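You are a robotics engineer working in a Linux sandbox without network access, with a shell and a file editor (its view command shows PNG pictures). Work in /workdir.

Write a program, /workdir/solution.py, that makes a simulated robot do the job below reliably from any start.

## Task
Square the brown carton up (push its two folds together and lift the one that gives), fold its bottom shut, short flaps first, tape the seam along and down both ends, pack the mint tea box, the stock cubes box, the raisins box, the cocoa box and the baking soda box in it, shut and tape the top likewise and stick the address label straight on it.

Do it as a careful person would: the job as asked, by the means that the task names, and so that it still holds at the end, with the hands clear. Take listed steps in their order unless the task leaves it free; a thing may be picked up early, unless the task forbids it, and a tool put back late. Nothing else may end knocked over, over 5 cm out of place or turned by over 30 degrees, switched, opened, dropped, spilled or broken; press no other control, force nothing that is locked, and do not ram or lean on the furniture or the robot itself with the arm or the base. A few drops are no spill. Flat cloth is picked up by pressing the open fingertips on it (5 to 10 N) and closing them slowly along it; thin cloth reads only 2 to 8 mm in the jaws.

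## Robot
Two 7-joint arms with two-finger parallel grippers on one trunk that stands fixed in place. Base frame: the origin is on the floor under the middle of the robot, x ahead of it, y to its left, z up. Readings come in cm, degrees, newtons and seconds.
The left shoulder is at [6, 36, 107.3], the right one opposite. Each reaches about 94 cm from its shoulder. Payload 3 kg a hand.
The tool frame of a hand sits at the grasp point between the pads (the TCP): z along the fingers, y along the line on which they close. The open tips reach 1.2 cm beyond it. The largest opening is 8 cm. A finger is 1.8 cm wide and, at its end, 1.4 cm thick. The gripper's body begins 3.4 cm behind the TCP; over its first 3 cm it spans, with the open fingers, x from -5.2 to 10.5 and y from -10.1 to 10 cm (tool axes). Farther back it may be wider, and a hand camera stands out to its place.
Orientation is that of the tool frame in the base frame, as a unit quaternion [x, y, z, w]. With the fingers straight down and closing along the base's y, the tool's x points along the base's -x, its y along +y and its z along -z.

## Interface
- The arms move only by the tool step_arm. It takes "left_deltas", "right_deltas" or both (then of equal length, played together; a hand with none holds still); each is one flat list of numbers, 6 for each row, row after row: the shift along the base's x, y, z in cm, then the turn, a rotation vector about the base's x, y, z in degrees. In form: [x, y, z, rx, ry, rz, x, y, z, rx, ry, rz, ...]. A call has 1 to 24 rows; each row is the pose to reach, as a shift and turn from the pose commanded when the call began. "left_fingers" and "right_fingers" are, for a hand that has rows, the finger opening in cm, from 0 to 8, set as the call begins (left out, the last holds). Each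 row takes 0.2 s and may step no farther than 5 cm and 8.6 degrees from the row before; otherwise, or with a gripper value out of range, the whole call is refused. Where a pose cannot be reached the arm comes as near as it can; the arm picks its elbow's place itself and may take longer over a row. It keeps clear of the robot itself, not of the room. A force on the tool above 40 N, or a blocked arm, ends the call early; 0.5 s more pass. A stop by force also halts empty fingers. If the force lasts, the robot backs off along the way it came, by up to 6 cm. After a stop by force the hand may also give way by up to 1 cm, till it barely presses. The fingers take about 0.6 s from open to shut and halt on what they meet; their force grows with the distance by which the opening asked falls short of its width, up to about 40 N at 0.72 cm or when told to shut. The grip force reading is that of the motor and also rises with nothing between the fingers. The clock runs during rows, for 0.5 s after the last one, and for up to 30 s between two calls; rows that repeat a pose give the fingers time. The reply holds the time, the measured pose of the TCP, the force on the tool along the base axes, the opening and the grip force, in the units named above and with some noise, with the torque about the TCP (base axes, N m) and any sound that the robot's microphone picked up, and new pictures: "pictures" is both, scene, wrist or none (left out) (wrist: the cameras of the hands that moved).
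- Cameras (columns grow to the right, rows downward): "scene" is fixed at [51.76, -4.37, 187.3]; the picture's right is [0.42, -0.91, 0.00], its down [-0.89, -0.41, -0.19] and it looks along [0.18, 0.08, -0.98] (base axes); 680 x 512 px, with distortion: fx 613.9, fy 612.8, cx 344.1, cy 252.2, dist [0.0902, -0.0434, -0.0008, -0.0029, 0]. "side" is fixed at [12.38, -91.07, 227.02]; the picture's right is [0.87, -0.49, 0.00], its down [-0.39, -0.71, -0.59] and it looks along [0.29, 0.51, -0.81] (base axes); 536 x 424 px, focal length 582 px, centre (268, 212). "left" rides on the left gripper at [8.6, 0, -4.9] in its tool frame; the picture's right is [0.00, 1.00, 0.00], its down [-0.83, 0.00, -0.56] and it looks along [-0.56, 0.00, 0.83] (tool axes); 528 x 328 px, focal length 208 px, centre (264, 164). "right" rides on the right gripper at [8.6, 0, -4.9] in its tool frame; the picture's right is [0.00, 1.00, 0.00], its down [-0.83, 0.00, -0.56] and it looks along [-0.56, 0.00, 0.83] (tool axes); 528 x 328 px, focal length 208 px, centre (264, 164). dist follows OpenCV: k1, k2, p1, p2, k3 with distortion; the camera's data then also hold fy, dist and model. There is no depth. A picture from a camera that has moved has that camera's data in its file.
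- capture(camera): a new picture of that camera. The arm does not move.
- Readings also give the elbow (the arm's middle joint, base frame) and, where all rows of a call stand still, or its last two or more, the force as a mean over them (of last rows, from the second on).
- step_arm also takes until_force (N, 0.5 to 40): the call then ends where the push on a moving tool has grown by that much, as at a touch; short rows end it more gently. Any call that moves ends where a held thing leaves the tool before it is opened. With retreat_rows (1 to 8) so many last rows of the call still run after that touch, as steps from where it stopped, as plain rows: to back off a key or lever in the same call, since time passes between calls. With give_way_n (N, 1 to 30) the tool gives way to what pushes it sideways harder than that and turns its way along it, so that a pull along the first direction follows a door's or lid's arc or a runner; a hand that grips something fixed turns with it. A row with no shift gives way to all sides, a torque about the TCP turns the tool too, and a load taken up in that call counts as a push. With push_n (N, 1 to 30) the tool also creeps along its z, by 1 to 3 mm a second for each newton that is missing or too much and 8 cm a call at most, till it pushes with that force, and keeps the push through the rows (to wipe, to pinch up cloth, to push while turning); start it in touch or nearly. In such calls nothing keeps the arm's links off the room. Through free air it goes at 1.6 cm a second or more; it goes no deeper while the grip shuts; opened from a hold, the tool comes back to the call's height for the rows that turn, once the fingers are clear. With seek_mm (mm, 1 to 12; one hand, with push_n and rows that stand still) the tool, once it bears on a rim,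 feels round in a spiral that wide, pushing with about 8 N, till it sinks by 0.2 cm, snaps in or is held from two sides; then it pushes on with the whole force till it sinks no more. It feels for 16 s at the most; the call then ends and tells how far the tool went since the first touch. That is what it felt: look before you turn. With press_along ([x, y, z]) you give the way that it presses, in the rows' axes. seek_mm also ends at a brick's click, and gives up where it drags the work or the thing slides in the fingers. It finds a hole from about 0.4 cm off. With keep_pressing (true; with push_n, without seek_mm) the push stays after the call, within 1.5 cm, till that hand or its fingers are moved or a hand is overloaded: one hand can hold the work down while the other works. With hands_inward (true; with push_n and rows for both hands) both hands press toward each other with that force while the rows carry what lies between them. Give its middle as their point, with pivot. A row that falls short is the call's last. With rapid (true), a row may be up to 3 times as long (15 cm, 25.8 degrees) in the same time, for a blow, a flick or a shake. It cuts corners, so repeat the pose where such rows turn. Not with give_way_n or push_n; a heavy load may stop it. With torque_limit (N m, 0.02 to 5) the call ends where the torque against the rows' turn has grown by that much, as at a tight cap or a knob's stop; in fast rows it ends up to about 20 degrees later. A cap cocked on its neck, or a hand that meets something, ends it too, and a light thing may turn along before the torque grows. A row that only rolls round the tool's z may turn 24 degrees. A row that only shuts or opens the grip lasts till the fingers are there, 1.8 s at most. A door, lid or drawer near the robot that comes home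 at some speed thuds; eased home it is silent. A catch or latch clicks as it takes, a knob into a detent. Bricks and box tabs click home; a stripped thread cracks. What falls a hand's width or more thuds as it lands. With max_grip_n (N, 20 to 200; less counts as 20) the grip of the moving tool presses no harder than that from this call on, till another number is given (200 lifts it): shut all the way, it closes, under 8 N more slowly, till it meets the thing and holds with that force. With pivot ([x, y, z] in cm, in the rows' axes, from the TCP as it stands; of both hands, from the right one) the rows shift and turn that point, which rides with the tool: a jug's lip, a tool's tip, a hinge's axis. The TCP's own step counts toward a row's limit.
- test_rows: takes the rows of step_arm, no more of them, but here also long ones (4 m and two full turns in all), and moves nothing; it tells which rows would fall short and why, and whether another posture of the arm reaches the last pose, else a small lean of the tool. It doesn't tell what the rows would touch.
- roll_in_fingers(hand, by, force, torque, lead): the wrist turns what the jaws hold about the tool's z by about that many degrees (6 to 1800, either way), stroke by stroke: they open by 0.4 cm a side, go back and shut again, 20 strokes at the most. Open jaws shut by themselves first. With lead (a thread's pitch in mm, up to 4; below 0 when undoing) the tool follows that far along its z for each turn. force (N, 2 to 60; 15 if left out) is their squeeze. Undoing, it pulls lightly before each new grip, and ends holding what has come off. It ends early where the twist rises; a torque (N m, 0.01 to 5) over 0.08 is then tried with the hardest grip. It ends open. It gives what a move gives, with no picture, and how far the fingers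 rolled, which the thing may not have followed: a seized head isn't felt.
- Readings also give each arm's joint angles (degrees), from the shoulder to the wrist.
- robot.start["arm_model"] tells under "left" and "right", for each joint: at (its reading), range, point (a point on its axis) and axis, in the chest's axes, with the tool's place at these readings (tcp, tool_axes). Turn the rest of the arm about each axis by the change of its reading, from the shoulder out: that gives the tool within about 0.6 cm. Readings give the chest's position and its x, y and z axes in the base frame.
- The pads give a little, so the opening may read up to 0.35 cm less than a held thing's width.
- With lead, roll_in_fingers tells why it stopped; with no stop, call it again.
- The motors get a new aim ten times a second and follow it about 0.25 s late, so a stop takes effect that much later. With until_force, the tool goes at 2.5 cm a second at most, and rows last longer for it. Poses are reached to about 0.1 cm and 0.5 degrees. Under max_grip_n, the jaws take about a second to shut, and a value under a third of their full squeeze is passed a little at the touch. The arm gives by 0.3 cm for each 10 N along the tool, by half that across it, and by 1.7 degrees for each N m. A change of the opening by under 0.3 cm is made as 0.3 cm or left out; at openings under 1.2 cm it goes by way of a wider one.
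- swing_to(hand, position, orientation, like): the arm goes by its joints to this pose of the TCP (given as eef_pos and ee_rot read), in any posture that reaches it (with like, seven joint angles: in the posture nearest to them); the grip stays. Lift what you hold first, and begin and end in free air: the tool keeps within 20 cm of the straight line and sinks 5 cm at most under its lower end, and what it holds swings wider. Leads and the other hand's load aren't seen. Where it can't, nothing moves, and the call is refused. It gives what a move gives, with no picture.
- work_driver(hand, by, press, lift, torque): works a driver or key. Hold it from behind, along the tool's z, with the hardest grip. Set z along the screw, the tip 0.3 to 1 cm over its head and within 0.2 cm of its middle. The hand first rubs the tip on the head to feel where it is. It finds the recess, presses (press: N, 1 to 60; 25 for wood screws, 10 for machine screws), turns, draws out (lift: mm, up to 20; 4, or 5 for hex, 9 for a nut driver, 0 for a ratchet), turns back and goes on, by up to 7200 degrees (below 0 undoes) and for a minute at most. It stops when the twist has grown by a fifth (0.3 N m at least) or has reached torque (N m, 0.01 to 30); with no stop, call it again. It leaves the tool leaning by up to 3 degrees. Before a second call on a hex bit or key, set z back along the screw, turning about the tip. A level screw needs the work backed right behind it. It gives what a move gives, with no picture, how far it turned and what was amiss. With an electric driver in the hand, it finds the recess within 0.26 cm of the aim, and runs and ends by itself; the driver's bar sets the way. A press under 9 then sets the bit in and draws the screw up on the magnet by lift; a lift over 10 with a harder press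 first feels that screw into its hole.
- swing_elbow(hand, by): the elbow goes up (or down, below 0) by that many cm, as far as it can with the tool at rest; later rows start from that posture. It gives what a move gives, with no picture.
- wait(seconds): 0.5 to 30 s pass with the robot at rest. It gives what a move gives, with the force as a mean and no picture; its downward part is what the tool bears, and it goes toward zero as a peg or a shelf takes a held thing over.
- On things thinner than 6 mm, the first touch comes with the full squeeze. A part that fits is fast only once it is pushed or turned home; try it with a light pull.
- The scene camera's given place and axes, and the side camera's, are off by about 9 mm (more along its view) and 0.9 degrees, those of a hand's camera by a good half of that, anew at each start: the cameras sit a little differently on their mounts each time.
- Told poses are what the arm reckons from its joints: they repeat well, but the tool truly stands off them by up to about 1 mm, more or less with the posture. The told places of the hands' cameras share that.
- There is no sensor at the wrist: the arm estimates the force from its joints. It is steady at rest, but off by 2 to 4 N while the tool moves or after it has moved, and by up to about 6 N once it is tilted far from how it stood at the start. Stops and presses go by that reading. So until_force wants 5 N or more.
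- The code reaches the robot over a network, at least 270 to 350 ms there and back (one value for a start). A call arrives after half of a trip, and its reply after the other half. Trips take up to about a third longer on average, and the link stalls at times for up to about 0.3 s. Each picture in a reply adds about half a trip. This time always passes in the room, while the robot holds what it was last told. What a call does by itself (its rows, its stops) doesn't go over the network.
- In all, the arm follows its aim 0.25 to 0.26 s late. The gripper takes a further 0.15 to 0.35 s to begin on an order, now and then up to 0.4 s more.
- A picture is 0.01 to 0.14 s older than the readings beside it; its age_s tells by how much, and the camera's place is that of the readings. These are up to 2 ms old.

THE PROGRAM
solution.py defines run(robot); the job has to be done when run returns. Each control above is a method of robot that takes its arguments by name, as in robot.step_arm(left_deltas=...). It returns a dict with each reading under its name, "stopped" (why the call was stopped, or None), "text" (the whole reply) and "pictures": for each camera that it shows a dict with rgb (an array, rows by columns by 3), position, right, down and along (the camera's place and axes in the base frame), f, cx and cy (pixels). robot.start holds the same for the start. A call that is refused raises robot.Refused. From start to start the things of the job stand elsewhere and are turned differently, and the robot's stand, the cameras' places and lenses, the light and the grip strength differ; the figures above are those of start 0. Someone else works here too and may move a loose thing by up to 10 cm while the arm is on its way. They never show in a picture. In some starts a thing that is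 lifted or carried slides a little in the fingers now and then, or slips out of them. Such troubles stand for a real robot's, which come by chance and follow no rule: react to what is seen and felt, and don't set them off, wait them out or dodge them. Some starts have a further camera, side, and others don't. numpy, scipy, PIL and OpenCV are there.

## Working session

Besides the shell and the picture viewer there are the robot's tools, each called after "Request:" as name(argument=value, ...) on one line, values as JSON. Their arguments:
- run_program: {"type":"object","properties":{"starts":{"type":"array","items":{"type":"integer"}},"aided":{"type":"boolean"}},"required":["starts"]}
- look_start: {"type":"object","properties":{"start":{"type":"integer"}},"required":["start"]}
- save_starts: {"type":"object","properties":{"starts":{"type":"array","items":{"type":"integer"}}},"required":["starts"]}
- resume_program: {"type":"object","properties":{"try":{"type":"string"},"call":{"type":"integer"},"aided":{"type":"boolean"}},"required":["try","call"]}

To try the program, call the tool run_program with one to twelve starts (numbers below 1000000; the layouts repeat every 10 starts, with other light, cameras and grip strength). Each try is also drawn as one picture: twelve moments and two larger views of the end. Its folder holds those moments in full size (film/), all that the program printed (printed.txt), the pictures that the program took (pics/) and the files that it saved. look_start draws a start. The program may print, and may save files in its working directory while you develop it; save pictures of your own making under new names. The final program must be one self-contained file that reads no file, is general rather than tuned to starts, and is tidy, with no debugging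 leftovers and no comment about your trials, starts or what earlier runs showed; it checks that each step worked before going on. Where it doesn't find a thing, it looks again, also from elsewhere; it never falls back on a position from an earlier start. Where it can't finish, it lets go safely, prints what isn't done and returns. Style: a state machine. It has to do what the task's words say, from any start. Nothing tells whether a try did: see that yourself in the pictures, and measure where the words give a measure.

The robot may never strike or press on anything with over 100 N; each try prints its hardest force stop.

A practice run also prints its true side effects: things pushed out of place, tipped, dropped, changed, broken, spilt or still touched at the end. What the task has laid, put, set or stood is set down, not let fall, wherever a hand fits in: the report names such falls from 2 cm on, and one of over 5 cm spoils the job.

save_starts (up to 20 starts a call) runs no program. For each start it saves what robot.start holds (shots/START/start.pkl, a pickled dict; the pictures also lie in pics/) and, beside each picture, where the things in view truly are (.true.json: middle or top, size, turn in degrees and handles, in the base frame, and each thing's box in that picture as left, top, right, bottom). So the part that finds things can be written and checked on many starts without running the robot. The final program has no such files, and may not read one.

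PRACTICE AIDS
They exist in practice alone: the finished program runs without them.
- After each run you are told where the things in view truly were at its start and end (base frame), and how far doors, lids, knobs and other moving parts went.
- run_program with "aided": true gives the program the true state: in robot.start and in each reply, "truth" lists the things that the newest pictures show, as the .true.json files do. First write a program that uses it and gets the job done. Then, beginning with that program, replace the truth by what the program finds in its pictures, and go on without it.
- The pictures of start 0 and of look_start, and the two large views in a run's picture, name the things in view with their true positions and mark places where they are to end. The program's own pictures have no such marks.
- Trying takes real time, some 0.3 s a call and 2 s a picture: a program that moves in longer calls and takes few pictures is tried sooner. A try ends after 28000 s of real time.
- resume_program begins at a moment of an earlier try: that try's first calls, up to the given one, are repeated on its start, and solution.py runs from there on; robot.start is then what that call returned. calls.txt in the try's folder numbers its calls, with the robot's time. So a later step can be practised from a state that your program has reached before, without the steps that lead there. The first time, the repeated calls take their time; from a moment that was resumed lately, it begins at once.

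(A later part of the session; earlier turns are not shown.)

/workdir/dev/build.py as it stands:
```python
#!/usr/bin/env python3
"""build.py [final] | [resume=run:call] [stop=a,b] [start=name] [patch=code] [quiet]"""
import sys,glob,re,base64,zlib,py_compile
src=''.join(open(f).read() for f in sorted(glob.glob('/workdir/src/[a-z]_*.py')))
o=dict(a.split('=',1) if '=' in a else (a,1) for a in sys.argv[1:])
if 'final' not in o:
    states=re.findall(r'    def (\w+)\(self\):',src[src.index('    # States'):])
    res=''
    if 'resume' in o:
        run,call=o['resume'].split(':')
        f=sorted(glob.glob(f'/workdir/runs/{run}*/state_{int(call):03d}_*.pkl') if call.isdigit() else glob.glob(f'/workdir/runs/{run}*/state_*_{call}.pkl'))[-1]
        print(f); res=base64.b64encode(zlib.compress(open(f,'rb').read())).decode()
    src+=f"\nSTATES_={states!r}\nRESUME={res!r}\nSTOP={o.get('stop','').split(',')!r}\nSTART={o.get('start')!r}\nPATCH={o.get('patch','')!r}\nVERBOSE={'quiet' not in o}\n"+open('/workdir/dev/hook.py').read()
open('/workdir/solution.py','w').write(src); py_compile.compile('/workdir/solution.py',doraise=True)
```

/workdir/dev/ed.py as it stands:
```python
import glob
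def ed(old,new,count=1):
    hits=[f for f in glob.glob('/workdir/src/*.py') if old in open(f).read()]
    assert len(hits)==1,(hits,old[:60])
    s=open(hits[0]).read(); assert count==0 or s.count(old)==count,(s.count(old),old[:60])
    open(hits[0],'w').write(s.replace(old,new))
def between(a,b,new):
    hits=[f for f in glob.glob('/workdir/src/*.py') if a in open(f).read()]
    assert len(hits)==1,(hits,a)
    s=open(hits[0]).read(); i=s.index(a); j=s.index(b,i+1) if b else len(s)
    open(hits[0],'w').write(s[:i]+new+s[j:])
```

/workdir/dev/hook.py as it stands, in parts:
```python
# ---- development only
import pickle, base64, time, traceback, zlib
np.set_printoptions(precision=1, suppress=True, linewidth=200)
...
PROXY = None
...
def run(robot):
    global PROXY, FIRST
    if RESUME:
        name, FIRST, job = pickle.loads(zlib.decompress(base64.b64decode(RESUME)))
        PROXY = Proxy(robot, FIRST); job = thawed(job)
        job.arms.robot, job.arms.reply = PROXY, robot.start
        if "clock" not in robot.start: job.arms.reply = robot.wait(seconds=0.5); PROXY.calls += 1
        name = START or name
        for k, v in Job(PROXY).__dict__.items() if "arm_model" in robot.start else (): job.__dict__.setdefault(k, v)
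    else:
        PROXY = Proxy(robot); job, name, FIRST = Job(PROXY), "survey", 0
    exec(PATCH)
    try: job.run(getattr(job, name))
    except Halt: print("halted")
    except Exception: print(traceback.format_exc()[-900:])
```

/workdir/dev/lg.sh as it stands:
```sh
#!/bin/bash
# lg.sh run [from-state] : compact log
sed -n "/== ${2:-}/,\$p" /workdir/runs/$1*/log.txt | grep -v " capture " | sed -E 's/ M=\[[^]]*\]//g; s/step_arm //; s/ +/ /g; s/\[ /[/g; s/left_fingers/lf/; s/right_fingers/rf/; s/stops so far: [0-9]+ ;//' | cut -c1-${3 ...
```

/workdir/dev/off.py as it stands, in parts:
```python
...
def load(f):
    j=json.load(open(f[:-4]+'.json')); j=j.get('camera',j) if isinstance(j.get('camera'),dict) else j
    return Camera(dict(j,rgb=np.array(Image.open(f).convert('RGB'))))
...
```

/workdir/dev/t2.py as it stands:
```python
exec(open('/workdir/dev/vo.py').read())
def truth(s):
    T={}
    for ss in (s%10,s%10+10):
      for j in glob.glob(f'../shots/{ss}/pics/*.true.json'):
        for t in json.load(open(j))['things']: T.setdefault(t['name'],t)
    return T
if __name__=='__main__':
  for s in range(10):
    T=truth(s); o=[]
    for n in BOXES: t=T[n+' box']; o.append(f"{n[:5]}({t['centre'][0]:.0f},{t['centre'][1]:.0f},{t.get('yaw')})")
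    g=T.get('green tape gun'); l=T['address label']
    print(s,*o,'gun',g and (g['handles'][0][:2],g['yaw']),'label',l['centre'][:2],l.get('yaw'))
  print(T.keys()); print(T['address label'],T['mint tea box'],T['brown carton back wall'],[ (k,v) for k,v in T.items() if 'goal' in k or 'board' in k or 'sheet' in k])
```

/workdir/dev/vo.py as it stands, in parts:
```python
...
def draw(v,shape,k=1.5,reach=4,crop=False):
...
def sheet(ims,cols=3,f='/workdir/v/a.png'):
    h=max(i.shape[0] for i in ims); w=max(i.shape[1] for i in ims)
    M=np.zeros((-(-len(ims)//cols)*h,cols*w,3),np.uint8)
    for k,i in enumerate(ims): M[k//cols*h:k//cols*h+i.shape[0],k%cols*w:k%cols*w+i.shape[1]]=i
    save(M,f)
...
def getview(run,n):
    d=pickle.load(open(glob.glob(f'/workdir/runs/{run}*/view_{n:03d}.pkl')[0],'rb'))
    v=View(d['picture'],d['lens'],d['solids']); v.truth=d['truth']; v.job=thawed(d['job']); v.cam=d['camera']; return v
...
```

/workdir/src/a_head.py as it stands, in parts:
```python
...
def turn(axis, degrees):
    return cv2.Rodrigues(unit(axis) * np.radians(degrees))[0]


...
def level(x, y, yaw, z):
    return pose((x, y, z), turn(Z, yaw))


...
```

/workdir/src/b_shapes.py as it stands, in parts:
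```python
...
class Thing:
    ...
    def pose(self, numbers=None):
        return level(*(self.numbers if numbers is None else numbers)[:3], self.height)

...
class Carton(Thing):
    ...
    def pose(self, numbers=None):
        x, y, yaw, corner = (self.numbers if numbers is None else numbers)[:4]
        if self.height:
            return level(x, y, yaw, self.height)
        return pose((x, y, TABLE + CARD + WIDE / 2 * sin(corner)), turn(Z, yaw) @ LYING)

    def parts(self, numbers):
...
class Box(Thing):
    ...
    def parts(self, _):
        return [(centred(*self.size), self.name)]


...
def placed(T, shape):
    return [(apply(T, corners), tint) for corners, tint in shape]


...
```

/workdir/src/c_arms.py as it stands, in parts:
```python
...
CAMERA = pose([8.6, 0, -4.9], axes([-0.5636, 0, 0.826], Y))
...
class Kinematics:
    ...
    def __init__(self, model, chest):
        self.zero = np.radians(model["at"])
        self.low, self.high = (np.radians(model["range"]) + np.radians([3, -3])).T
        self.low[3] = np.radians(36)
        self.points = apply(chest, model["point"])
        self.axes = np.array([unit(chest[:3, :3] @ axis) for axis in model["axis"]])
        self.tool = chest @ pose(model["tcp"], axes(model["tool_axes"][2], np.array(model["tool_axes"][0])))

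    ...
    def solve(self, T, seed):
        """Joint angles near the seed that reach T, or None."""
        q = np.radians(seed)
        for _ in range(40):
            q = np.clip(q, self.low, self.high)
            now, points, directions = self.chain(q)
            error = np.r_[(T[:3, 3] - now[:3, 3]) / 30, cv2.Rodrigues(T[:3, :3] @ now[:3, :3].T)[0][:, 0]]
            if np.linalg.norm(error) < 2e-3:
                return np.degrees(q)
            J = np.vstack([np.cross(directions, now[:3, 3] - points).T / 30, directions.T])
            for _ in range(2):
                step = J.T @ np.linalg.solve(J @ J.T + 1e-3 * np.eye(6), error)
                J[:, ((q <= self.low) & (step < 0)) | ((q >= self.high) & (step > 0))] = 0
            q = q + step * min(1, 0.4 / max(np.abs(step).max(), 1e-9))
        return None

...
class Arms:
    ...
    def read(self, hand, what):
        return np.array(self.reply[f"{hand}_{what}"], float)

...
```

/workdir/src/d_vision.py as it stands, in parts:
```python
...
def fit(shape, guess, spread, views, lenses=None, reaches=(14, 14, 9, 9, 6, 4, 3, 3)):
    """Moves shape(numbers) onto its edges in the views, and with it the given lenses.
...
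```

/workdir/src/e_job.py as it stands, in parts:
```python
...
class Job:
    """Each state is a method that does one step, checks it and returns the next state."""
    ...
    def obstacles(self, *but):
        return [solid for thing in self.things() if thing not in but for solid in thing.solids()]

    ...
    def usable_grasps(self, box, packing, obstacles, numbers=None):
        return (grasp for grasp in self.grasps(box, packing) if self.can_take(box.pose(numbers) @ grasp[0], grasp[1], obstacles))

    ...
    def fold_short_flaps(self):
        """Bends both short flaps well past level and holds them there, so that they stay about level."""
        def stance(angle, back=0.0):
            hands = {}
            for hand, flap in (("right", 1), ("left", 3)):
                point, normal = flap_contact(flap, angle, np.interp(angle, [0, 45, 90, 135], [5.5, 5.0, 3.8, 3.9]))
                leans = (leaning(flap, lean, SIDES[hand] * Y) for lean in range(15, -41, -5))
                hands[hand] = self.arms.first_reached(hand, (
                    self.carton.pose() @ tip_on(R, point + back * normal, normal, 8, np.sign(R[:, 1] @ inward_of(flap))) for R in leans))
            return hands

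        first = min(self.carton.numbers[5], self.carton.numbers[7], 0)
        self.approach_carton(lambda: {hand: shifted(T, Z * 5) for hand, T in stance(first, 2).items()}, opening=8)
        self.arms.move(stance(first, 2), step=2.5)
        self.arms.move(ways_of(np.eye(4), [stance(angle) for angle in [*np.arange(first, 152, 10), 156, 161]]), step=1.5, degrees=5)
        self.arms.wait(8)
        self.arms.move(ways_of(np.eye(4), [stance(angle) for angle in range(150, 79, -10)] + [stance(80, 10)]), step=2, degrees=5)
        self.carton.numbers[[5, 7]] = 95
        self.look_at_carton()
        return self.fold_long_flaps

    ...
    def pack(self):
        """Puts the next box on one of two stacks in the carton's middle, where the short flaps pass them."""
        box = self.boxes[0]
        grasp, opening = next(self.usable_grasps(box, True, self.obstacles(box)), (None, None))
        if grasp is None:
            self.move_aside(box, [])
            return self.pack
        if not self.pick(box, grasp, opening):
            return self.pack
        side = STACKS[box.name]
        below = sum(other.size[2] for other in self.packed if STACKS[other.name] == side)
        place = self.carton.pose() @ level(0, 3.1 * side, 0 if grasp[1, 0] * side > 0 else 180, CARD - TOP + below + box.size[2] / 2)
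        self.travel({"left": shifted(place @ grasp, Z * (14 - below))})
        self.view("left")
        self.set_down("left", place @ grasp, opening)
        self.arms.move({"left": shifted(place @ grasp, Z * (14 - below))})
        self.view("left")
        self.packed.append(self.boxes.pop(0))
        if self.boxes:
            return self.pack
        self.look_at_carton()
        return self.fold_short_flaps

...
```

View /workdir/v/a.png

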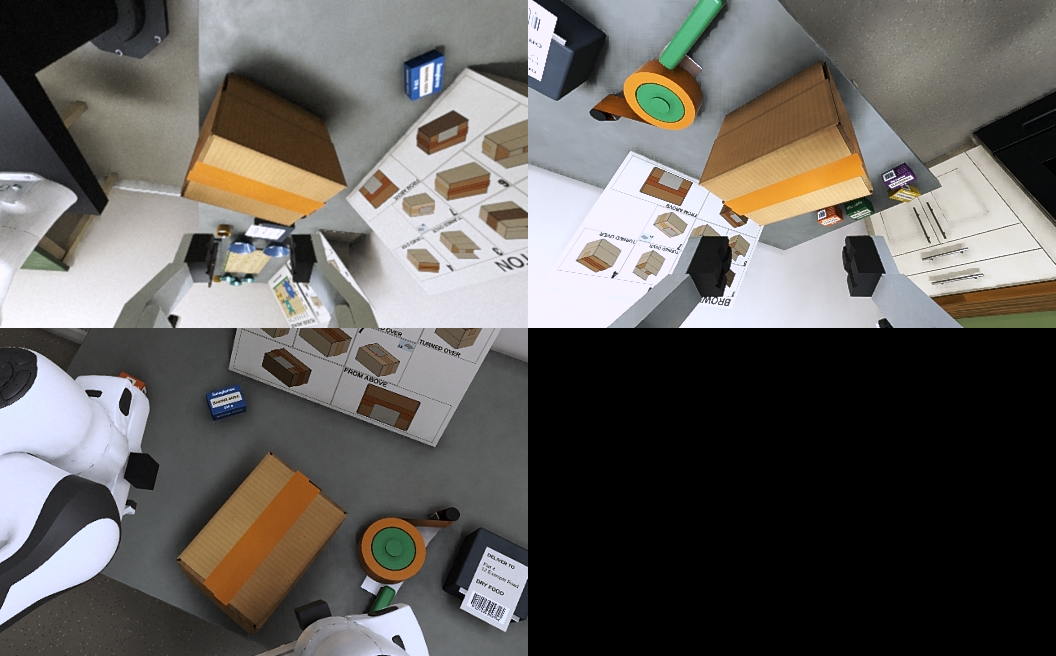

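Request:
resume_program(try="runs/041_start1", call=141, aided=true)

```text
start 1: the program ran to its end; ended at 543 s after 98 calls; force stops 0; side effects: none; picture: runs/042_start1/film.png
truly, at the start (base frame, cm): brown carton middle [71.0, 15.5, 74.2], turned -90.0 degrees; mint tea box middle [83.2, 30.3, 76.0], turned 168.0 degrees; brown carton inside top [66.5, 15.5, 81.8], turned -90.0 degrees; stock cubes box middle [59.7, 45.1, 75.3], turned 111.0 degrees; raisins box middle [69.4, 36.4, 75.6], turned 167.0 degrees; cocoa box middle [82.6, 39.1, 76.0], turned 175.0 degrees; baking soda box middle [89.3, 21.3, 75.5], turned -49.0 degrees; address label middle [74.1, -33.5, 81.5], turned -95.0 degrees; brown carton back bottom flap middle [62.1, 0.5, 75.1], turned to 0.0 degrees (shut 90.0, open 0.0); green tape gun middle [70.5, -17.2, 76.9], turned -7.0 degrees; brown carton left bottom flap middle [62.5, 19.0, 74.8], turned to 0.0 degrees (shut 90.0, open 0.0); brown carton back wall middle [71.0, 0.5, 75.1], turned to 178.0 degrees (shut 90.0, open 0.0); brown carton front bottom flap middle [62.1, 15.5, 74.2], turned to 0.0 degrees (shut 90.0, open 0.0); brown carton left wall middle [71.0, 19.0, 74.8], turned to 2.0 degrees (shut 90.0, open 0.0); label feeder middle [76.7, -33.7, 77.7], turned -95.0 degrees; brown carton back top flap middle [79.9, 0.5, 75.1], turned to 0.0 degrees (shut 90.0, open 0.0)
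truly, at the end (base frame, cm): brown carton middle [66.4, 11.1, 79.2], turned -16.0 degrees; mint tea box middle [65.0, 6.2, 76.6], turned 163.0 degrees; brown carton inside top [64.2, 3.8, 74.8], turned -16.0 degrees; stock cubes box middle [63.4, 0.8, 75.8], turned 163.0 degrees; raisins box middle [63.2, 0.2, 78.7], turned -17.0 degrees; cocoa box middle [65.1, 6.5, 80.6], turned 163.0 degrees; baking soda box middle [89.3, 21.3, 75.5], turned -49.0 degrees; address label middle [74.1, -33.5, 81.5], turned -95.0 degrees; brown carton front top flap middle [67.2, 13.7, 87.0], turned to -44.9 degrees (shut 90.0, open 0.0); leaflet middle [106.3, 3.2, 87.3], turned -89.0 degrees; brown carton right wall middle [75.1, 0.5, 79.2], turned to 88.6 degrees (shut 90.0, open 0.0); brown carton right top flap middle [76.4, 0.2, 87.5], turned to -20.0 degrees (shut 90.0, open 0.0); brown carton right bottom flap middle [71.4, 1.6, 74.6], turned to 90.0 degrees (shut 90.0, open 0.0); brown carton front bottom flap middle [65.3, 7.5, 74.2], turned to 90.3 degrees (shut 90.0, open 0.0); brown carton back bottom flap middle [63.5, 0.0, 74.2], turned to 90.0 degrees (shut 90.0, open 0.0); brown carton left bottom flap middle [57.3, 5.9, 74.6], turned to 90.0 degrees (shut 90.0, open 0.0)
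truly, parts that move: brown carton back bottom flap turns from 90 (shut) to 0 (open) degrees: 0 at the start, 0 to 90.4 on the way, 90 at the end; brown carton left bottom flap turns from 90 (shut) to 0 (open) degrees: 0 at the start, 0 to 93.7 on the way, 90 at the end; brown carton back wall turns from 90 (shut) to 0 (open) degrees: 178 at the start, 91.4 to 178 on the way, 91.4 at the end; brown carton front bottom flap turns from 90 (shut) to 0 (open) degrees: 0 at the start, 0 to 90.5 on the way, 90.3 at the end; brown carton left wall turns from 90 (shut) to 0 (open) degrees: 2 at the start, 2 to 88.6 on the way, 88.6 at the end; brown carton back top flap turns from 90 (shut) to 0 (open) degrees: 0 at the start, -78.9 to 1.7 on the way, -44.4 at the end; brown carton right bottom flap turns from 90 (shut) to 0 (open) degrees: 90.5 at the start, 90 to 92 on the way, 90 at the end; brown carton right wall turns from 90 (shut) to 0 (open) degrees: 88.6 at the start, 88.6 to 88.6 on the way, 88.6 at the end
turn_over #155 t=360 [ 64.4   3.8 -16.1  91.5   3.    0.8   0.8   0.6]
spread_flaps #174 t=406 [ 64.2   3.7 -16.4  91.8 -44.1 -19.2 -45.  -20.5]
pack #190 t=440 [ 64.2   3.7 -16.4  91.8 -44.1 -19.2 -45.  -20.5]
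pack #204 t=468 [ 64.2   3.7 -16.4  91.8 -44.1 -19.2 -45.  -20.5]
pack #220 t=503 [ 64.2   3.7 -16.4  91.8 -44.1 -19.2 -45.  -20.5]
pack #235 t=532 [ 64.2   3.7 -16.4  91.8 -44.1 -19.2 -45.  -20.5]
pack #239 t=542 [ 64.2   3.7 -16.4  91.8 -44.1 -19.2 -45.  -20.5]
t call last):
  File "solution.py", line 1340, in run
    try: job.run(getattr(job, name))
         ~~~~~~~^^^^^^^^^^^^^^^^^^^^
  File "solution.py", line 1245, in run
    state = state()
  File "solution.py", line 1318, in state
    return method(self)
  File "solution.py", line 1194, in pack
    self.move_aside(box, [])
    ~~~~~~~~~~~~~~~^^^^^^^^^
  File "solution.py", line 902, in move_aside
    if self.pick(box, grasp, opening):
       ~~~~~~~~~^^^^^^^^^^^^^^^^^^^^^
  File "solution.py", line 874, in pick
    self.arms.move({"left": T}, step=0.6, until_force=10)
    ~~~~~~~~~~~~~~^^^^^^^^^^^^^^^^^^^^^^^^^^^^^^^^^^^^^^^
  File "solution.py", line 396, in move
    expect(not stop, f"a move ended early: {stop}")
    ~~~~~~^^^^^^^^^^^^^^^^^^^^^^^^^^^^^^^^^^^^^^^^^
  File "solution.py", line 252, in expect
    raise Trouble(complaint)
<run_path>.Trouble: a move ended early: out of reach
```

```bash
cd /workdir; dev/lg.sh 042 pack 230 | sed -E 's/ t=[0-9.]+//; s/ \(left hand\): the force on the tool changed.*/ TOUCH/' | grep -v "^ carton" | sed -n '1,32p;58,70p'; cd dev; cat > t9.py <<'E'
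exec(open('vo.py').read())
import os
ns=sorted(int(f[-7:-4]) for f in glob.glob('/workdir/runs/042*/view_*.pkl'))
ns=[n for n in ns if n>176]; print(ns)
sheet([cv2.resize(np.clip(getview('042',n).rgb,0,255).astype(np.uint8),(396,246)) for n in ns],cols=3)
E
python3 t9.py
```

```text
== pack
#175 lf=8.0 |l n=24 p=[73.2 44. 95.2] F=[2. 0.2 -0.5] o=8.0 q=[0, 34, -16, 89, 37, 70, 59] 
#176 lf=8.0 |l n=3 p=[73.2 43.9 85.2] F=[1.4 -0.7 -0.5] o=8.0 q=[-1, 43, -14, 90, 41, 62, 54] 
 fit mint tea 1 views [73.2 42.8 0. ] -> [73.5 42.1 -0.1] 0.77
#178 |l n=3 p=[73.4 43.2 80.3] F=[1.9 0.4 -0.8] o=8.0 q=[-2, 48, -12, 89, 42, 58, 52] 
#179 until_force=10 |l n=5 p=[73.4 43.2 77.3] F=[1.3 0.8 -0.8] o=8.0 q=[-2, 51, -11, 87, 43, 56, 51] 
#180 lf=0.0 |l n=4 p=[73.4 43.2 77.3] F=[1.7 1.1 -1.1] o=6.85 q=[-2, 51, -11, 87, 43, 56, 51] 
#181 |l n=3 p=[73.4 43.2 82.3] F=[1.4 0.7 -0.3] o=6.85 q=[-2, 46, -12, 89, 41, 59, 53] 
#182 |l n=24 p=[67. 15.3 98.6] F=[0.7 -0.2 -0.3] o=6.85 q=[23, 21, -1, 103, -15, 56, -25] 
#183 |l n=9 p=[64.6 5.5 91.6] F=[0.9 -0.7 -0.6] o=6.85 q=[29, 34, 5, 94, -31, 64, -56] 
#185 |l n=7 p=[64.6 5.5 79.1] F=[2.6 -0.2 -0.2] o=6.85 q=[31, 46, 2, 92, -33, 54, -51] 
#186 until_force=7 |l n=12 p=[64.7 5.5 78. ] F=[3.2 -1.3 0.8] o=6.85 q=[31, 48, 2, 91, -33, 54, -51] stopped in row 9 TOUCH
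#187 lf=8.0 |l n=4 p=[64.7 5.5 78. ] F=[2.7 -1. 0.5] o=8.0 q=[31, 48, 2, 91, -33, 54, -51] 
#188 |l n=3 p=[64.7 5.5 83. ] F=[0. -1.9 1.2] o=8.0 q=[31, 42, 3, 93, -32, 58, -53] 
#189 |l n=2 p=[64.7 5.6 91.6] F=[3.2 -1.7 0.7] o=8.0 q=[30, 34, 4, 93, -30, 64, -57] 
== pack
#191 lf=8.0 |l n=22 p=[60.7 45.3 84.5] F=[1.3 -0.2 1.3] o=8.0 q=[3, 34, -16, 104, 14, 70, 2] 
 fit stock cubes 1 views [59.7 44.8 111.8] -> [59.7 44.9 111.1] 0.88
#193 |l n=3 p=[60.8 45.3 79.4] F=[1.5 0.8 0.4] o=8.0 q=[2, 40, -14, 103, 15, 65, 0] 
#194 until_force=10 |l n=5 p=[60.8 45.3 76.4] F=[1.9 -0.2 -0.7] o=8.0 q=[2, 43, -14, 102, 16, 63, 0] 
#195 lf=0.0 |l n=4 p=[60.8 45.3 76.4] F=[2. -0.5 -0.7] o=7.18 q=[2, 43, -14, 102, 16, 63, 0] 
#196 |l n=3 p=[60.7 45.3 81.4] F=[1.8 1.4 0. ] o=7.18 q=[2, 37, -15, 103, 14, 67, 1] 
#197 |l n=18 p=[63.6 1.8 90.8] F=[2. 0.1 -2.3] o=7.18 q=[29, 31, -4, 101, 37, 50, 74] 
#199 |l n=7 p=[63.6 1.9 78.3] F=[0.8 -0.1 -1.6] o=7.18 q=[27, 44, 0, 98, 42, 40, 67] 
#200 until_force=7 |l n=12 p=[63.7 1.9 77.1] F=[0.5 -1.3 1.6] o=7.18 q=[27, 46, 0, 97, 42, 40, 66] stopped in row 9 TOUCH
#201 lf=8.0 |l n=4 p=[63.7 1.9 77.1] F=[0.3 -1.4 1. ] o=8.0 q=[27, 46, 0, 97, 42, 40, 66] 
#202 |l n=3 p=[63.6 1.9 82.1] F=[1.2 0.4 0. ] o=8.0 q=[28, 40, -1, 100, 41, 43, 69] 
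#203 |l n=2 p=[63.6 1.8 90.6] F=[1.5 -0.1 0.3] o=8.0 q=[29, 31, -3, 102, 37, 49, 75] 
== pack
#205 lf=8.0 |l n=24 p=[57.5 34.3 95.4] F=[2.5 0. -1.3] o=8.0 q=[15, 6, -7, 130, -29, 52, -56] 
#206 lf=8.0 |l n=4 p=[57.2 35.7 84.5] F=[1.8 -0.2 -0.1] o=8.0 q=[16, 19, -11, 131, -37, 39, -53] 
 fit raisins 1 views [57.2 36.8 0. ] -> [56.8 36.2 -0.1] 0.57
#232 lf=8.0 |l n=4 p=[64.7 5.5 81.9] F=[2.7 -1.3 1.1] o=7.98 q=[30, 43, 4, 92, -34, 57, -52] 
#233 |l n=3 p=[64.7 5.6 86.9] F=[2.3 -1.1 0.2] o=7.98 q=[29, 38, 5, 93, -32, 61, -54] 
#234 |l n=2 p=[64.7 5.6 91.6] F=[0.4 0.6 1.3] o=7.98 q=[29, 34, 5, 93, -31, 65, -56] 
== pack
#236 lf=6.6 |l n=22 p=[88.6 21.6 84.4] F=[-0.1 -0.4 -0.8] o=6.59 q=[-23, 79, 58, 59, -48, 44, -209] 
 fit baking soda 1 views [89. 21.2 131.8] -> [89.5 21.5 130.8] 0.95
#238 |l n=3 p=[89.1 22.1 79.3] F=[1.2 -0.5 -1. ] o=6.59 q=[-24, 97, 80, 49, -76, 53, -209] 
#239 until_force=10 |l n=5 p=[88.9 22.1 77.6] F=[-0.4 0.8 -0.5] o=6.59 q=[-23, 98, 79, 49, -76, 51, -209] left hand out of reach, approached as far as the arm can: row 4 (row 4: joint 2, 7 at its end (1 is at the shoulder)
!! a move ended early: out of reach
[177, 184, 190, 192, 198, 204, 207, 214, 220, 223, 229, 235, 237]
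```

View /workdir/v/a.png

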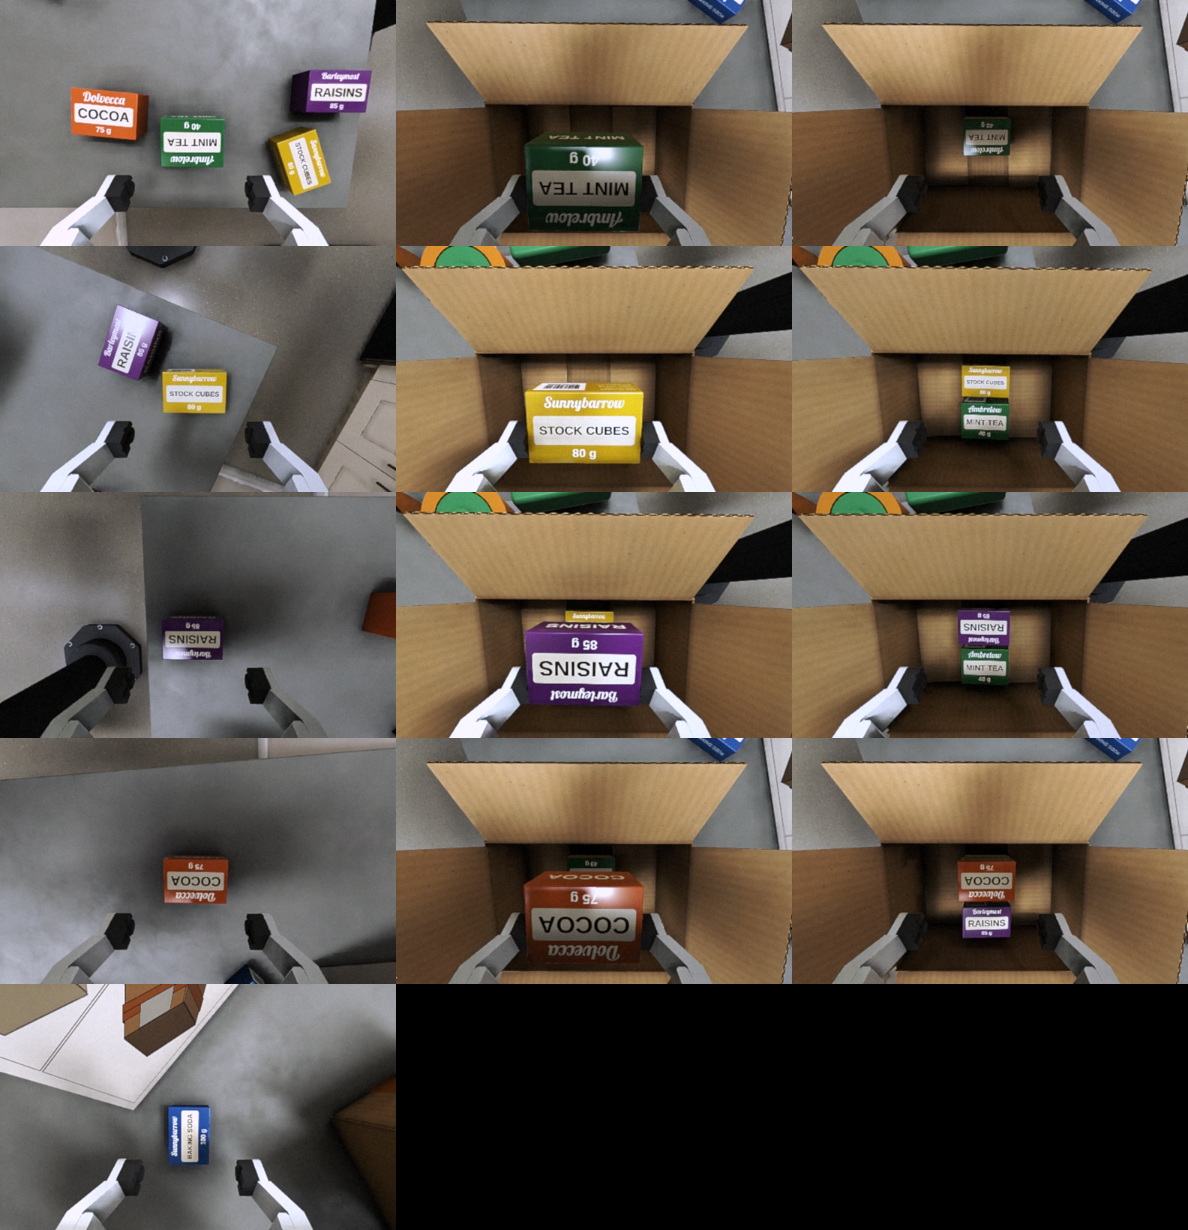

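```bash
cd /workdir/dev; cat > t9.py <<'E'
exec(open('vo.py').read())
ims=[]
for n,m in ((184,190),(198,204),(214,220),(229,235)):
    v=getview('042',n); j=v.job; box=j.boxes[0]; T=j.arms.aim['left']
    T=v.told@np.linalg.inv(CAMERA)
    grasp=next(j.usable_grasps(box,True,j.obstacles(box)))[0]
    shape=lambda n: placed(T@pose([n[0],n[3],n[1]],turn(Y,n[2]))@np.linalg.inv(grasp),box.parts(None))
    t=v.truth[box.name+' box']
    for sp in ([0.7,0.7,6,0.1],[0.7,0.3,2,0.1]):
        num,s=fit(shape,np.zeros(4),np.array(sp),[v],reaches=(20,20,14,9,6,4))
        print(box.name,num,round(s,2),'fit',shape(num)[0][0].mean(0),'nom',shape(np.zeros(4))[0][0].mean(0),'true',t.get('middle'), v.lens[:6])
    ims.append(draw(v,shape(num),k=1))
sheet(ims,cols=2)
print(t)
E
python3 t9.py
```

```text
Traceback (most recent call last):
  File "/workdir/dev/t9.py", line 6, in <module>
    grasp=next(j.usable_grasps(box,True,j.obstacles(box)))[0]
          ~~~~^^^^^^^^^^^^^^^^^^^^^^^^^^^^^^^^^^^^^^^^^^^^
StopIteration
```

View /workdir/v/a.png

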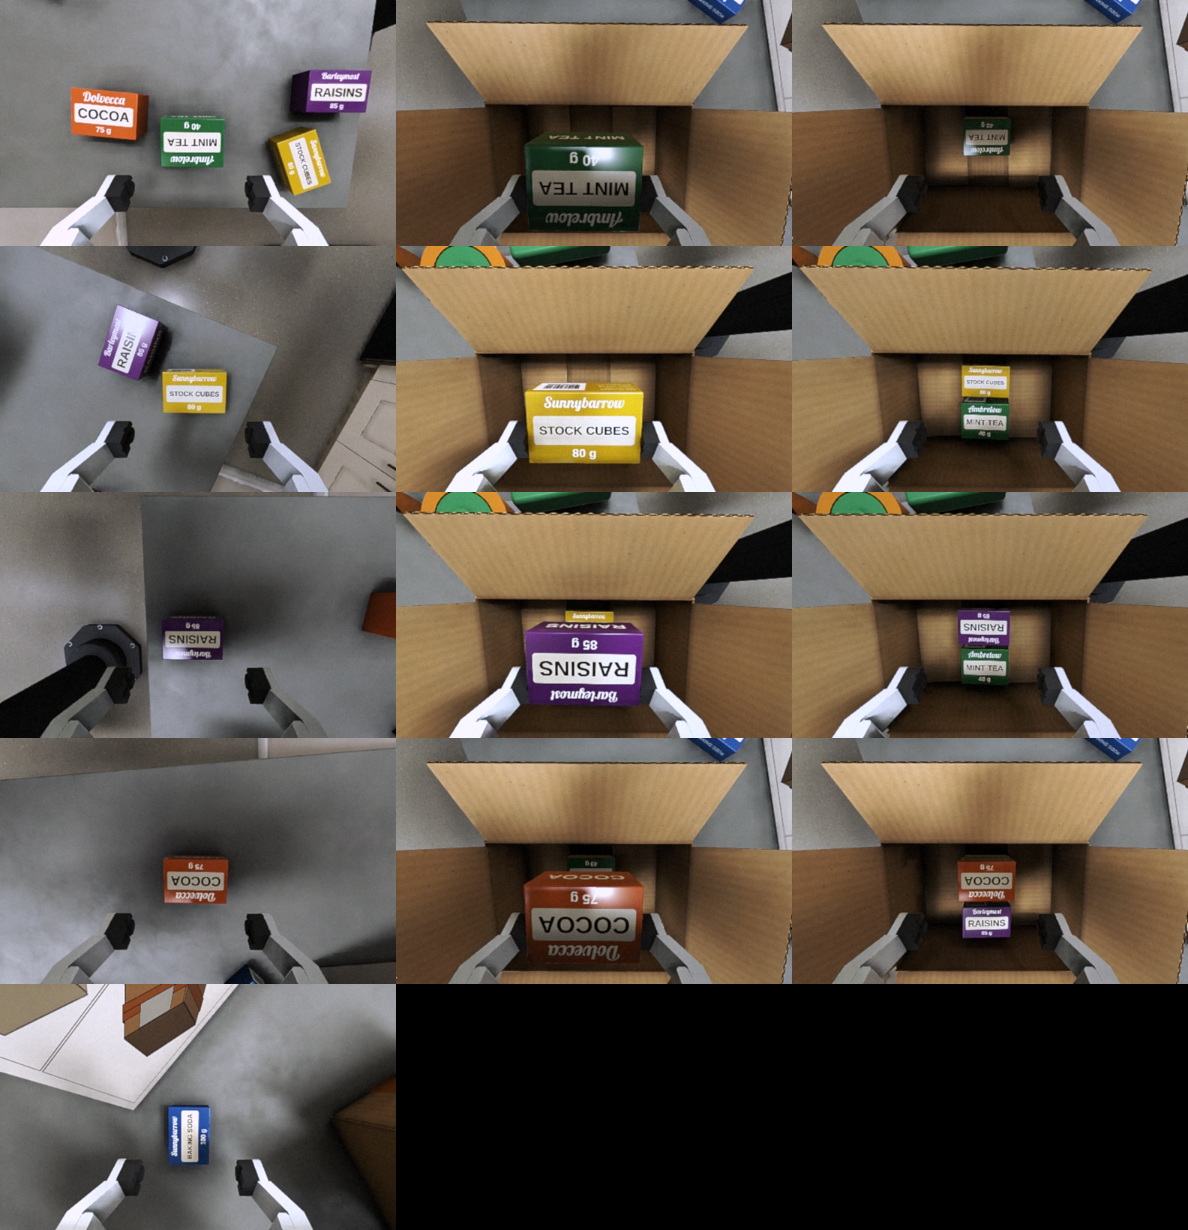

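```bash
cd /workdir/dev; sed -i 's/    grasp=next.*/    grasp=next(j.grasps(box,True))[0]/' t9.py; python3 t9.py
```

```text
mint tea [-0.8   0.37 -1.68 -0.22] 0.56 fit [64.51  6.16 89.49] nom [64.88  6.66 90.21] true None [ 0.19 -0.51 -1.08  0.1   0.41 -0.  ]
mint tea [-2.38  0.97 -2.16  0.02] 0.76 fit [64.42  4.96 88.25] nom [64.88  6.66 90.21] true None [ 0.19 -0.51 -1.08  0.1   0.41 -0.  ]
stock cubes [-0.03  0.03  0.35 -0.28] 0.84 fit [63.56  0.69 89.51] nom [63.29  0.76 89.54] true None [ 0.19 -0.51 -1.08  0.1   0.41 -0.  ]
stock cubes [-0.02  0.03  0.1  -0.28] 0.84 fit [63.56  0.68 89.51] nom [63.29  0.76 89.54] true None [ 0.19 -0.51 -1.08  0.1   0.41 -0.  ]
raisins [ 0.21  0.51  1.72 -0.27] 0.67 fit [63.39  0.2  89.44] nom [63.26  0.7  89.77] true None [ 0.19 -0.51 -1.08  0.1   0.41 -0.  ]
raisins [-0.95  1.03 -1.83  0.07] 0.85 fit [63.31  1.14 88.39] nom [63.26  0.7  89.77] true None [ 0.19 -0.51 -1.08  0.1   0.41 -0.  ]
cocoa [-0.01  0.04 -1.03 -0.31] 0.91 fit [64.67  6.81 90.19] nom [64.97  6.73 90.25] true None [ 0.19 -0.51 -1.08  0.1   0.41 -0.  ]
cocoa [-0.03  0.05 -0.68 -0.31] 0.89 fit [64.67  6.8  90.18] nom [64.97  6.73 90.25] true None [ 0.19 -0.51 -1.08  0.1   0.41 -0.  ]
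{'name': 'cocoa box', 'centre': [65.0, 6.5, 90.4], 'size': [7.0, 5.0, 4.0], 'yaw': 163.0, 'tilt': 0, 'foot_top_z': [88.4, 92.4]}
```

```bash
cd /workdir/dev; python3 - <<'E'
from ed import *
ed('''        self.low[3] = np.radians(36)
''','''        self.rolls = np.array(model["range"][6]) + (8, -8)
        self.low[[3, 6]], self.high[[1, 6]] = (np.radians(36), -np.inf), (np.radians(88), np.inf)
''')
ed('''                return np.degrees(q)
''','''                return np.degrees(q) if self.rolls[0] < np.degrees(q[6]) < self.rolls[1] else None
''')
ed("level(0, 3.1 * side,","level(0, 3.3 * side,")
E
grep -n "Kinematics" hook.py | head; cat t4.py; python3 t4.py 2>&1 | cut -c1-200 | tail -40
```

```text
41:    if isinstance(o, (Job, Thing, Arms, Kinematics)):
exec(open('/workdir/dev/vo.py').read())
exec(open('/workdir/dev/t2.py').read().split("if __name__")[0].split("\n",1)[1])
FLAT=[(70.85,1.9,-13),(71,8,0),(70.45,-9,20),(71,13,0),(65,8.6,-4),(71,3,0),(65.8,4.2,8),(69.9,3.6,12),(71,3,0),(71,-2,0)]
EDGE=[55,51.5,58,51.5,51.5,51.5,51.5,54,51.5,51.5]
S=pickle.load(open('/workdir/shots/0/start.pkl','rb'))
class R: start=S
def job_of(s):
    T=truth(s); J=Job(R); J.carton.numbers[:3]=FLAT[s]; J.edge=EDGE[s]
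    for b in J.boxes: t=T[b.name+' box']; b.numbers=np.array([*t['centre'][:2],t['yaw']])
    g=T.get('green tape gun',dict(handles=[[66,-24.5]],yaw=-3)); J.gun.numbers=np.array([*g['handles'][0][:2],g['yaw']])
    l=T['address label']; J.label.numbers=np.array([*l['centre'][:2],l['yaw']+90])
    J.left_limit=max(b.numbers[1] for b in J.boxes)
    J.spot=np.array([max(min(J.edge + 13, 64), J.edge + 9), max(J.gun.numbers[1] + 22, -1), SEAM])
    J.travel=lambda *a,**k: None; J.set_down=lambda *a,**k: print('      ->',J.last.numbers)
    def pick(box,grasp,opening): J.last=box; print('   pick',box.name,box.numbers,'tilt',round(np.degrees(np.arccos(-grasp[2,2]))),opening); return True
    J.pick=pick
    return J
if __name__=='__main__':
  for s in range(10):
    J=job_of(s); t0=time.time(); print(s,'spot',J.spot,'flat',J.carton.numbers[:3])
    try:
        J.make_room(); print('   open at',J.opening_place(),round(time.time()-t0,1))
    except Trouble as e: print('   TROUBLE',e)
0 spot [ 64  -1 -17] flat [ 70.85   1.9  -13.  ]
   open at [66.  2.  0.] 0.7
1 spot [ 64.    4.3 -17. ] flat [71.  8.  0.]
   pick mint tea [ 83.2  30.3 168. ] tilt 0 8
      -> [73.5 45.1 90. ]
   pick raisins [ 69.4  36.4 167. ] tilt 0 8
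      -> [59.5 37.1  0. ]
   open at [66. 12.  0.] 5.3
2 spot [ 67  -1 -17] flat [70.45 -9.   20.  ]
   pick stock cubes [63.5 16.4 -5. ] tilt 0 8
      -> [64.  22.9  0. ]
   open at [71. -6.  0.] 2.0
3 spot [ 64.    5.8 -17. ] flat [71. 13.  0.]
   pick mint tea [  57.7   35.3 -165. ] tilt 0 7.5
      -> [73.5 50.3  0. ]
   open at [64. 12.  0.] 2.0
4 spot [ 64.    0.8 -17. ] flat [65.   8.6 -4. ]
   pick raisins [84.2  9.3 16. ] tilt 15 6.6
      -> [81.5 31.8  0. ]
   open at [64.  8.  0.] 1.4
5 spot [ 64  -1 -17] flat [71.  3.  0.]
   open at [64.  2.  0.] 0.3
6 spot [ 64  -1 -17] flat [65.8  4.2  8. ]
   pick mint tea [ 60.7  31.1 122. ] tilt 0 7.5
      -> [81.5 37.6 90. ]
   open at [64.  4.  0.] 1.9
7 spot [ 64  -1 -17] flat [69.9  3.6 12. ]
   open at [70.  4.  0.] 0.5
8 spot [ 64.   -0.9 -17. ] flat [71.  3.  0.]
   pick mint tea [ 67.2  27.9 135. ] tilt 0 8
      -> [59.5 39.6  0. ]
   pick baking soda [55.1 16.6 72. ] tilt 0 8
      -> [79.5 33.6  0. ]
   open at [70.  6.  0.] 3.6
9 spot [ 64  -1 -17] flat [71. -2.  0.]
   open at [68.  0.  0.] 0.4
```

```bash
cd /workdir/dev; python3 - <<'E'
s=open('build.py').read()
s=s.replace('''    src+=f"\\nSTATES_''','''    import pickle; src+=f"\\nMODEL={pickle.load(open('/workdir/shots/1/start.pkl','rb'))['arm_model']!r}"
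    src+=f"\\nSTATES_''')
open('build.py','w').write(s)
s=open('hook.py').read()
s=s.replace('''        for k, v in Job(PROXY).__dict__.items() if "arm_model" in robot.start else (): job.__dict__.setdefault(k, v)
''','''        PROXY.start = dict(job.arms.reply, arm_model=MODEL); fresh = Job(PROXY)
        job.arms.kinematics = fresh.arms.kinematics
        for a, b in [(job, fresh), (job.arms, fresh.arms), (job.gun, fresh.gun), (job.label, fresh.label), (job.carton, fresh.carton)] + [(box, Box(box.name, box.numbers)) for box in job.boxes + job.packed]:
            for k, v in b.__dict__.items(): a.__dict__.setdefault(k, v)
''')
s=s.replace("print(traceback.format_exc()[-900:])","print(' < '.join(f'{f.name}:{f.line[:60]}' for f in traceback.extract_tb(sys.exc_info()[2])[::-1][:5]), repr(sys.exc_info()[1]))").replace("import pickle, base64,","import sys, pickle, base64,")
open('hook.py','w').write(s)
E
./build.py resume=042:235 stop=take_gun
```

```text
/workdir/runs/042_start1/state_235_pack.pkl
```

Request:
resume_program(try="runs/042_start1", call=235, aided=true)

```text
start 1: the program ran to its end; ended at 663 s after 53 calls; force stops 0; side effects: none; picture: runs/043_start1/film.png
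truly, at the start (base frame, cm): brown carton middle [71.0, 15.5, 74.2], turned -90.0 degrees; mint tea box middle [83.2, 30.3, 76.0], turned 168.0 degrees; brown carton inside top [66.5, 15.5, 81.8], turned -90.0 degrees; stock cubes box middle [59.7, 45.1, 75.3], turned 111.0 degrees; raisins box middle [69.4, 36.4, 75.6], turned 167.0 degrees; cocoa box middle [82.6, 39.1, 76.0], turned 175.0 degrees; baking soda box middle [89.3, 21.3, 75.5], turned -49.0 degrees; address label middle [74.1, -33.5, 81.5], turned -95.0 degrees; brown carton back bottom flap middle [62.1, 0.5, 75.1], turned to 0.0 degrees (shut 90.0, open 0.0); green tape gun middle [70.5, -17.2, 76.9], turned -7.0 degrees; brown carton left bottom flap middle [62.5, 19.0, 74.8], turned to 0.0 degrees (shut 90.0, open 0.0); brown carton back wall middle [71.0, 0.5, 75.1], turned to 178.0 degrees (shut 90.0, open 0.0); brown carton front bottom flap middle [62.1, 15.5, 74.2], turned to 0.0 degrees (shut 90.0, open 0.0); brown carton left wall middle [71.0, 19.0, 74.8], turned to 2.0 degrees (shut 90.0, open 0.0); label feeder middle [76.7, -33.7, 77.7], turned -95.0 degrees; brown carton back top flap middle [79.9, 0.5, 75.1], turned to 0.0 degrees (shut 90.0, open 0.0)
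truly, at the end (base frame, cm): brown carton middle [66.6, 10.9, 79.2], turned -17.0 degrees; mint tea box middle [65.1, 6.0, 76.5], turned 163.0 degrees; brown carton inside top [64.3, 3.6, 74.8], turned -17.0 degrees; stock cubes box middle [63.5, 0.6, 75.8], turned 163.0 degrees; raisins box middle [63.3, 0.0, 78.7], turned -17.0 degrees; cocoa box middle [65.3, 6.2, 80.5], turned 163.0 degrees; baking soda box middle [63.4, 0.3, 81.8], turned -17.0 degrees; address label middle [74.1, -33.5, 81.5], turned -95.0 degrees; brown carton front top flap middle [65.7, 8.1, 86.7], turned to 51.1 degrees (shut 90.0, open 0.0); brown carton back top flap middle [63.3, -1.0, 86.7], turned to 51.4 degrees (shut 90.0, open 0.0); brown carton left top flap middle [57.5, 5.7, 83.6], turned to 94.8 degrees (shut 90.0, open 0.0); brown carton back wall middle [62.4, -3.9, 79.2], turned to 91.4 degrees (shut 90.0, open 0.0); brown carton left wall middle [53.8, 6.7, 79.2], turned to 88.6 degrees (shut 90.0, open 0.0); brown carton right top flap middle [71.5, 1.3, 83.9], turned to 90.3 degrees (shut 90.0, open 0.0); brown carton front bottom flap middle [65.5, 7.3, 74.2], turned to 90.1 degrees (shut 90.0, open 0.0); brown carton left bottom flap middle [57.5, 5.7, 74.5], turned to 89.8 degrees (shut 90.0, open 0.0)
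truly, parts that move: brown carton back bottom flap turns from 90 (shut) to 0 (open) degrees: 0 at the start, 0 to 90.3 on the way, 90 at the end; brown carton left bottom flap turns from 90 (shut) to 0 (open) degrees: 0 at the start, 0 to 93.6 on the way, 89.8 at the end; brown carton back wall turns from 90 (shut) to 0 (open) degrees: 178 at the start, 91.4 to 178 on the way, 91.4 at the end; brown carton front bottom flap turns from 90 (shut) to 0 (open) degrees: 0 at the start, 0 to 90.5 on the way, 90.1 at the end; brown carton left wall turns from 90 (shut) to 0 (open) degrees: 2 at the start, 2 to 88.6 on the way, 88.6 at the end; brown carton back top flap turns from 90 (shut) to 0 (open) degrees: 0 at the start, -78.9 to 89.1 on the way, 51.4 at the end; brown carton right bottom flap turns from 90 (shut) to 0 (open) degrees: 91.8 at the start, 89.9 to 91.8 on the way, 89.9 at the end; brown carton right wall turns from 90 (shut) to 0 (open) degrees: 88.6 at the start, 88.6 to 88.6 on the way, 88.6 at the end
pack #249 t=572 [ 64.2   3.7 -16.4  91.8 -44.1 -19.2 -45.  -20.5]
pack #268 t=611 [ 64.2   3.7 -16.4  91.7 -44.2 -19.7 -45.  -20.3]
fold_short_flaps #278 t=641 [ 64.3   3.7 -16.6  91.5 -44.1  94.8 -45.1  95. ]
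fold_long_flaps #288 t=661 [ 64.4   3.5 -16.9  91.4  53.5  94.8  52.5  95. ]
halted
```

```bash
cd /workdir; dev/lg.sh 043 fold_short 250 | sed -E 's/ t=[0-9.]+//; s/ \(left hand\): the force on the tool changed.*/ TOUCH/'
```

```text
== fold_short_flaps
#269 rf=8.0 lf=8.0 |l n=9 p=[44.3 9.6 93.1] F=[1.6 -0.6 0.5] o=7.98 q=[-13, -7, 49, 153, 0, 18, -70] |r n=9 p=[82.8 -1.8 96.7] F=[-2.4 -0.9 -0.4] o=8.0 q=[14, 58, 25, 54, -44, 59, -30] 
 fit carton 1 views [64.2 3.7 -16.4 91.7 -44.2 -19.7 -45. -20.3] -> [64.2 3.8 -16.4 91.7 -44.2 -19.7 -45.1 -20.3] 0.98
#271 |l n=2 p=[44.3 9.6 88.1] F=[0.9 0.5 0. ] o=7.98 q=[-17, 7, 47, 151, -39, 13, -40] |r n=2 p=[83. -1.8 92.6] F=[2.1 -0.7 11.5] o=7.81 q=[14, 60, 23, 54, -45, 55, -28] 
#272 |l n=21 p=[51.2 7.5 80.7] F=[4.3 -1.4 3.8] o=8.0 q=[0, 28, 26, 132, -64, 14, -23] |r n=21 p=[76.8 0.1 81.6] F=[-4.1 2. 2.8] o=8.0 q=[13, 73, 32, 44, -33, 69, -37] 
#273 wait seconds=8 |l n=0 p=[51.2 7.5 80.7] F=[3.9 -0.9 3.8] o=8.0 q=[0, 28, 26, 132, -64, 14, -23] |r n=0 p=[76.8 0.1 81.6] F=[-4.2 2.1 2.9] o=8.0 q=[13, 73, 32, 44, -33, 69, -37] 
#274 |l n=14 p=[51.3 7.6 94.8] F=[0.4 -0.6 0.1] o=7.98 q=[-23, 6, 54, 139, -20, 25, -58] |r n=14 p=[77.6 -0.2 96.9] F=[-2.4 -1.4 -0.6] o=8.0 q=[12, 55, 31, 56, -35, 70, -33] 
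#275 |l n=10 p=[60. 20.5 100.6] F=[0.3 -0.2 -1.3] o=7.98 q=[-36, 6, 50, 126, 11, 44, -70] |r n=10 p=[51.7 -8.2 100.5] F=[0. -0.1 -1.9] o=8.0 q=[-19, -4, 50, 136, 10, 34, -20] 
 fit carton 3 views [64.2 3.7 -16.4 91.7 -44.2 95. -45. 95. ] -> [64.3 3.7 -16.6 91.5 -44.1 94.8 -45.1 95. ] 0.91
 carton [64.3 3.7 -16.6 91.5 -44.1 94.8 -45.1 95. ] {'ftf': -45, 'rtf': 90, 'rw': 89, 'rbf': 90, 'fbf': 90, 'btf': -44, 'ltf': 95, 'bw': 91, 'bbf': 90, 'lbf': 90, 'lw': 89} cpu 2.5
== fold_long_flaps
#279 rf=6.0 lf=6.0 |l n=7 p=[68.4 17.7 92.5] F=[1.6 1.4 0.2] o=5.98 q=[-33, 42, 49, 101, 5, 54, -101] |r n=7 p=[60.1 -10.2 92.5] F=[-2.2 -0.4 2.3] o=6.01 q=[-32, 26, 56, 130, 25, 15, -79] 
 fit carton 1 views [64.3 3.7 -16.6 91.5 -44.1 94.8 -45.1 95. ] -> [64.3 3.7 -16.6 91.5 -44.1 94.8 -45.1 95. ] 0.94
#281 |l n=3 p=[68.3 17.6 85.6] F=[2.5 1.9 0.4] o=5.98 q=[-30, 49, 45, 101, 3, 48, -103] |r n=3 p=[60.1 -10.2 85.4] F=[-1.3 1. 1.1] o=6.01 q=[-26, 37, 50, 129, 21, 7, -82] 
#282 |l n=18 p=[65.2 6.6 86.1] F=[3.5 4.1 5.7] o=5.98 q=[-21, 48, 47, 104, 3, 41, -95] |r n=18 p=[63.5 0.8 86. ] F=[-1.8 -1.3 6.7] o=6.01 q=[-4, 41, 38, 114, 16, 10, -68] 
#283 wait seconds=5 |l n=0 p=[65.1 6.6 86.1] F=[3.6 3.3 5.1] o=5.98 q=[-21, 48, 47, 104, 3, 40, -95] |r n=0 p=[63.5 0.8 86. ] F=[-1.8 -1.3 6.7] o=6.01 q=[-4, 41, 38, 114, 16, 10, -68] 
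#284 |l n=6 p=[66.4 11.3 94.8] F=[1.7 2.1 -0.4] o=5.98 q=[-29, 40, 51, 103, 7, 51, -96] |r n=6 p=[62. -3.9 94.8] F=[-1. 1.1 2.2] o=6.01 q=[-17, 26, 47, 122, 23, 18, -71] 
#285 |l n=6 p=[60.1 20.5 100.5] F=[-0.2 0. 0.3] o=5.98 q=[-35, 7, 49, 125, 11, 45, -70] |r n=6 p=[51.7 -8.2 100.5] F=[-1.2 0. 1.3] o=6.01 q=[-6, -3, 37, 136, 8, 34, -19] 
 fit carton 3 views [64.3 3.7 -16.6 91.5 52. 94.8 52. 95. ] -> [64.4 3.5 -16.9 91.4 53.5 94.8 52.5 95. ] 0.93
 carton [64.4 3.5 -16.9 91.4 53.5 94.8 52.5 95. ] {'ftf': 51, 'rtf': 90, 'rw': 89, 'rbf': 90, 'fbf': 90, 'btf': 51, 'ltf': 95, 'bw': 91, 'bbf': 90, 'lbf': 90, 'lw': 89} cpu 0.3
```

```bash
cd /workdir/dev; python3 - <<'E'
from ed import *
ed("np.interp(angle, [0, 45, 90, 135], [5.5, 5.0, 3.8, 3.9]))","np.interp(angle, [-10, 0, 45, 90, 135], [6.8, 6.2, 5.0, 3.8, 3.9]))")
ed("[*np.arange(first, 152, 10), 156, 161]]","[*np.arange(first, 152, 10), 156, 163]]")
E
./build.py resume=043:288
```

```text
/workdir/runs/043_start1/state_288_take_gun.pkl
```

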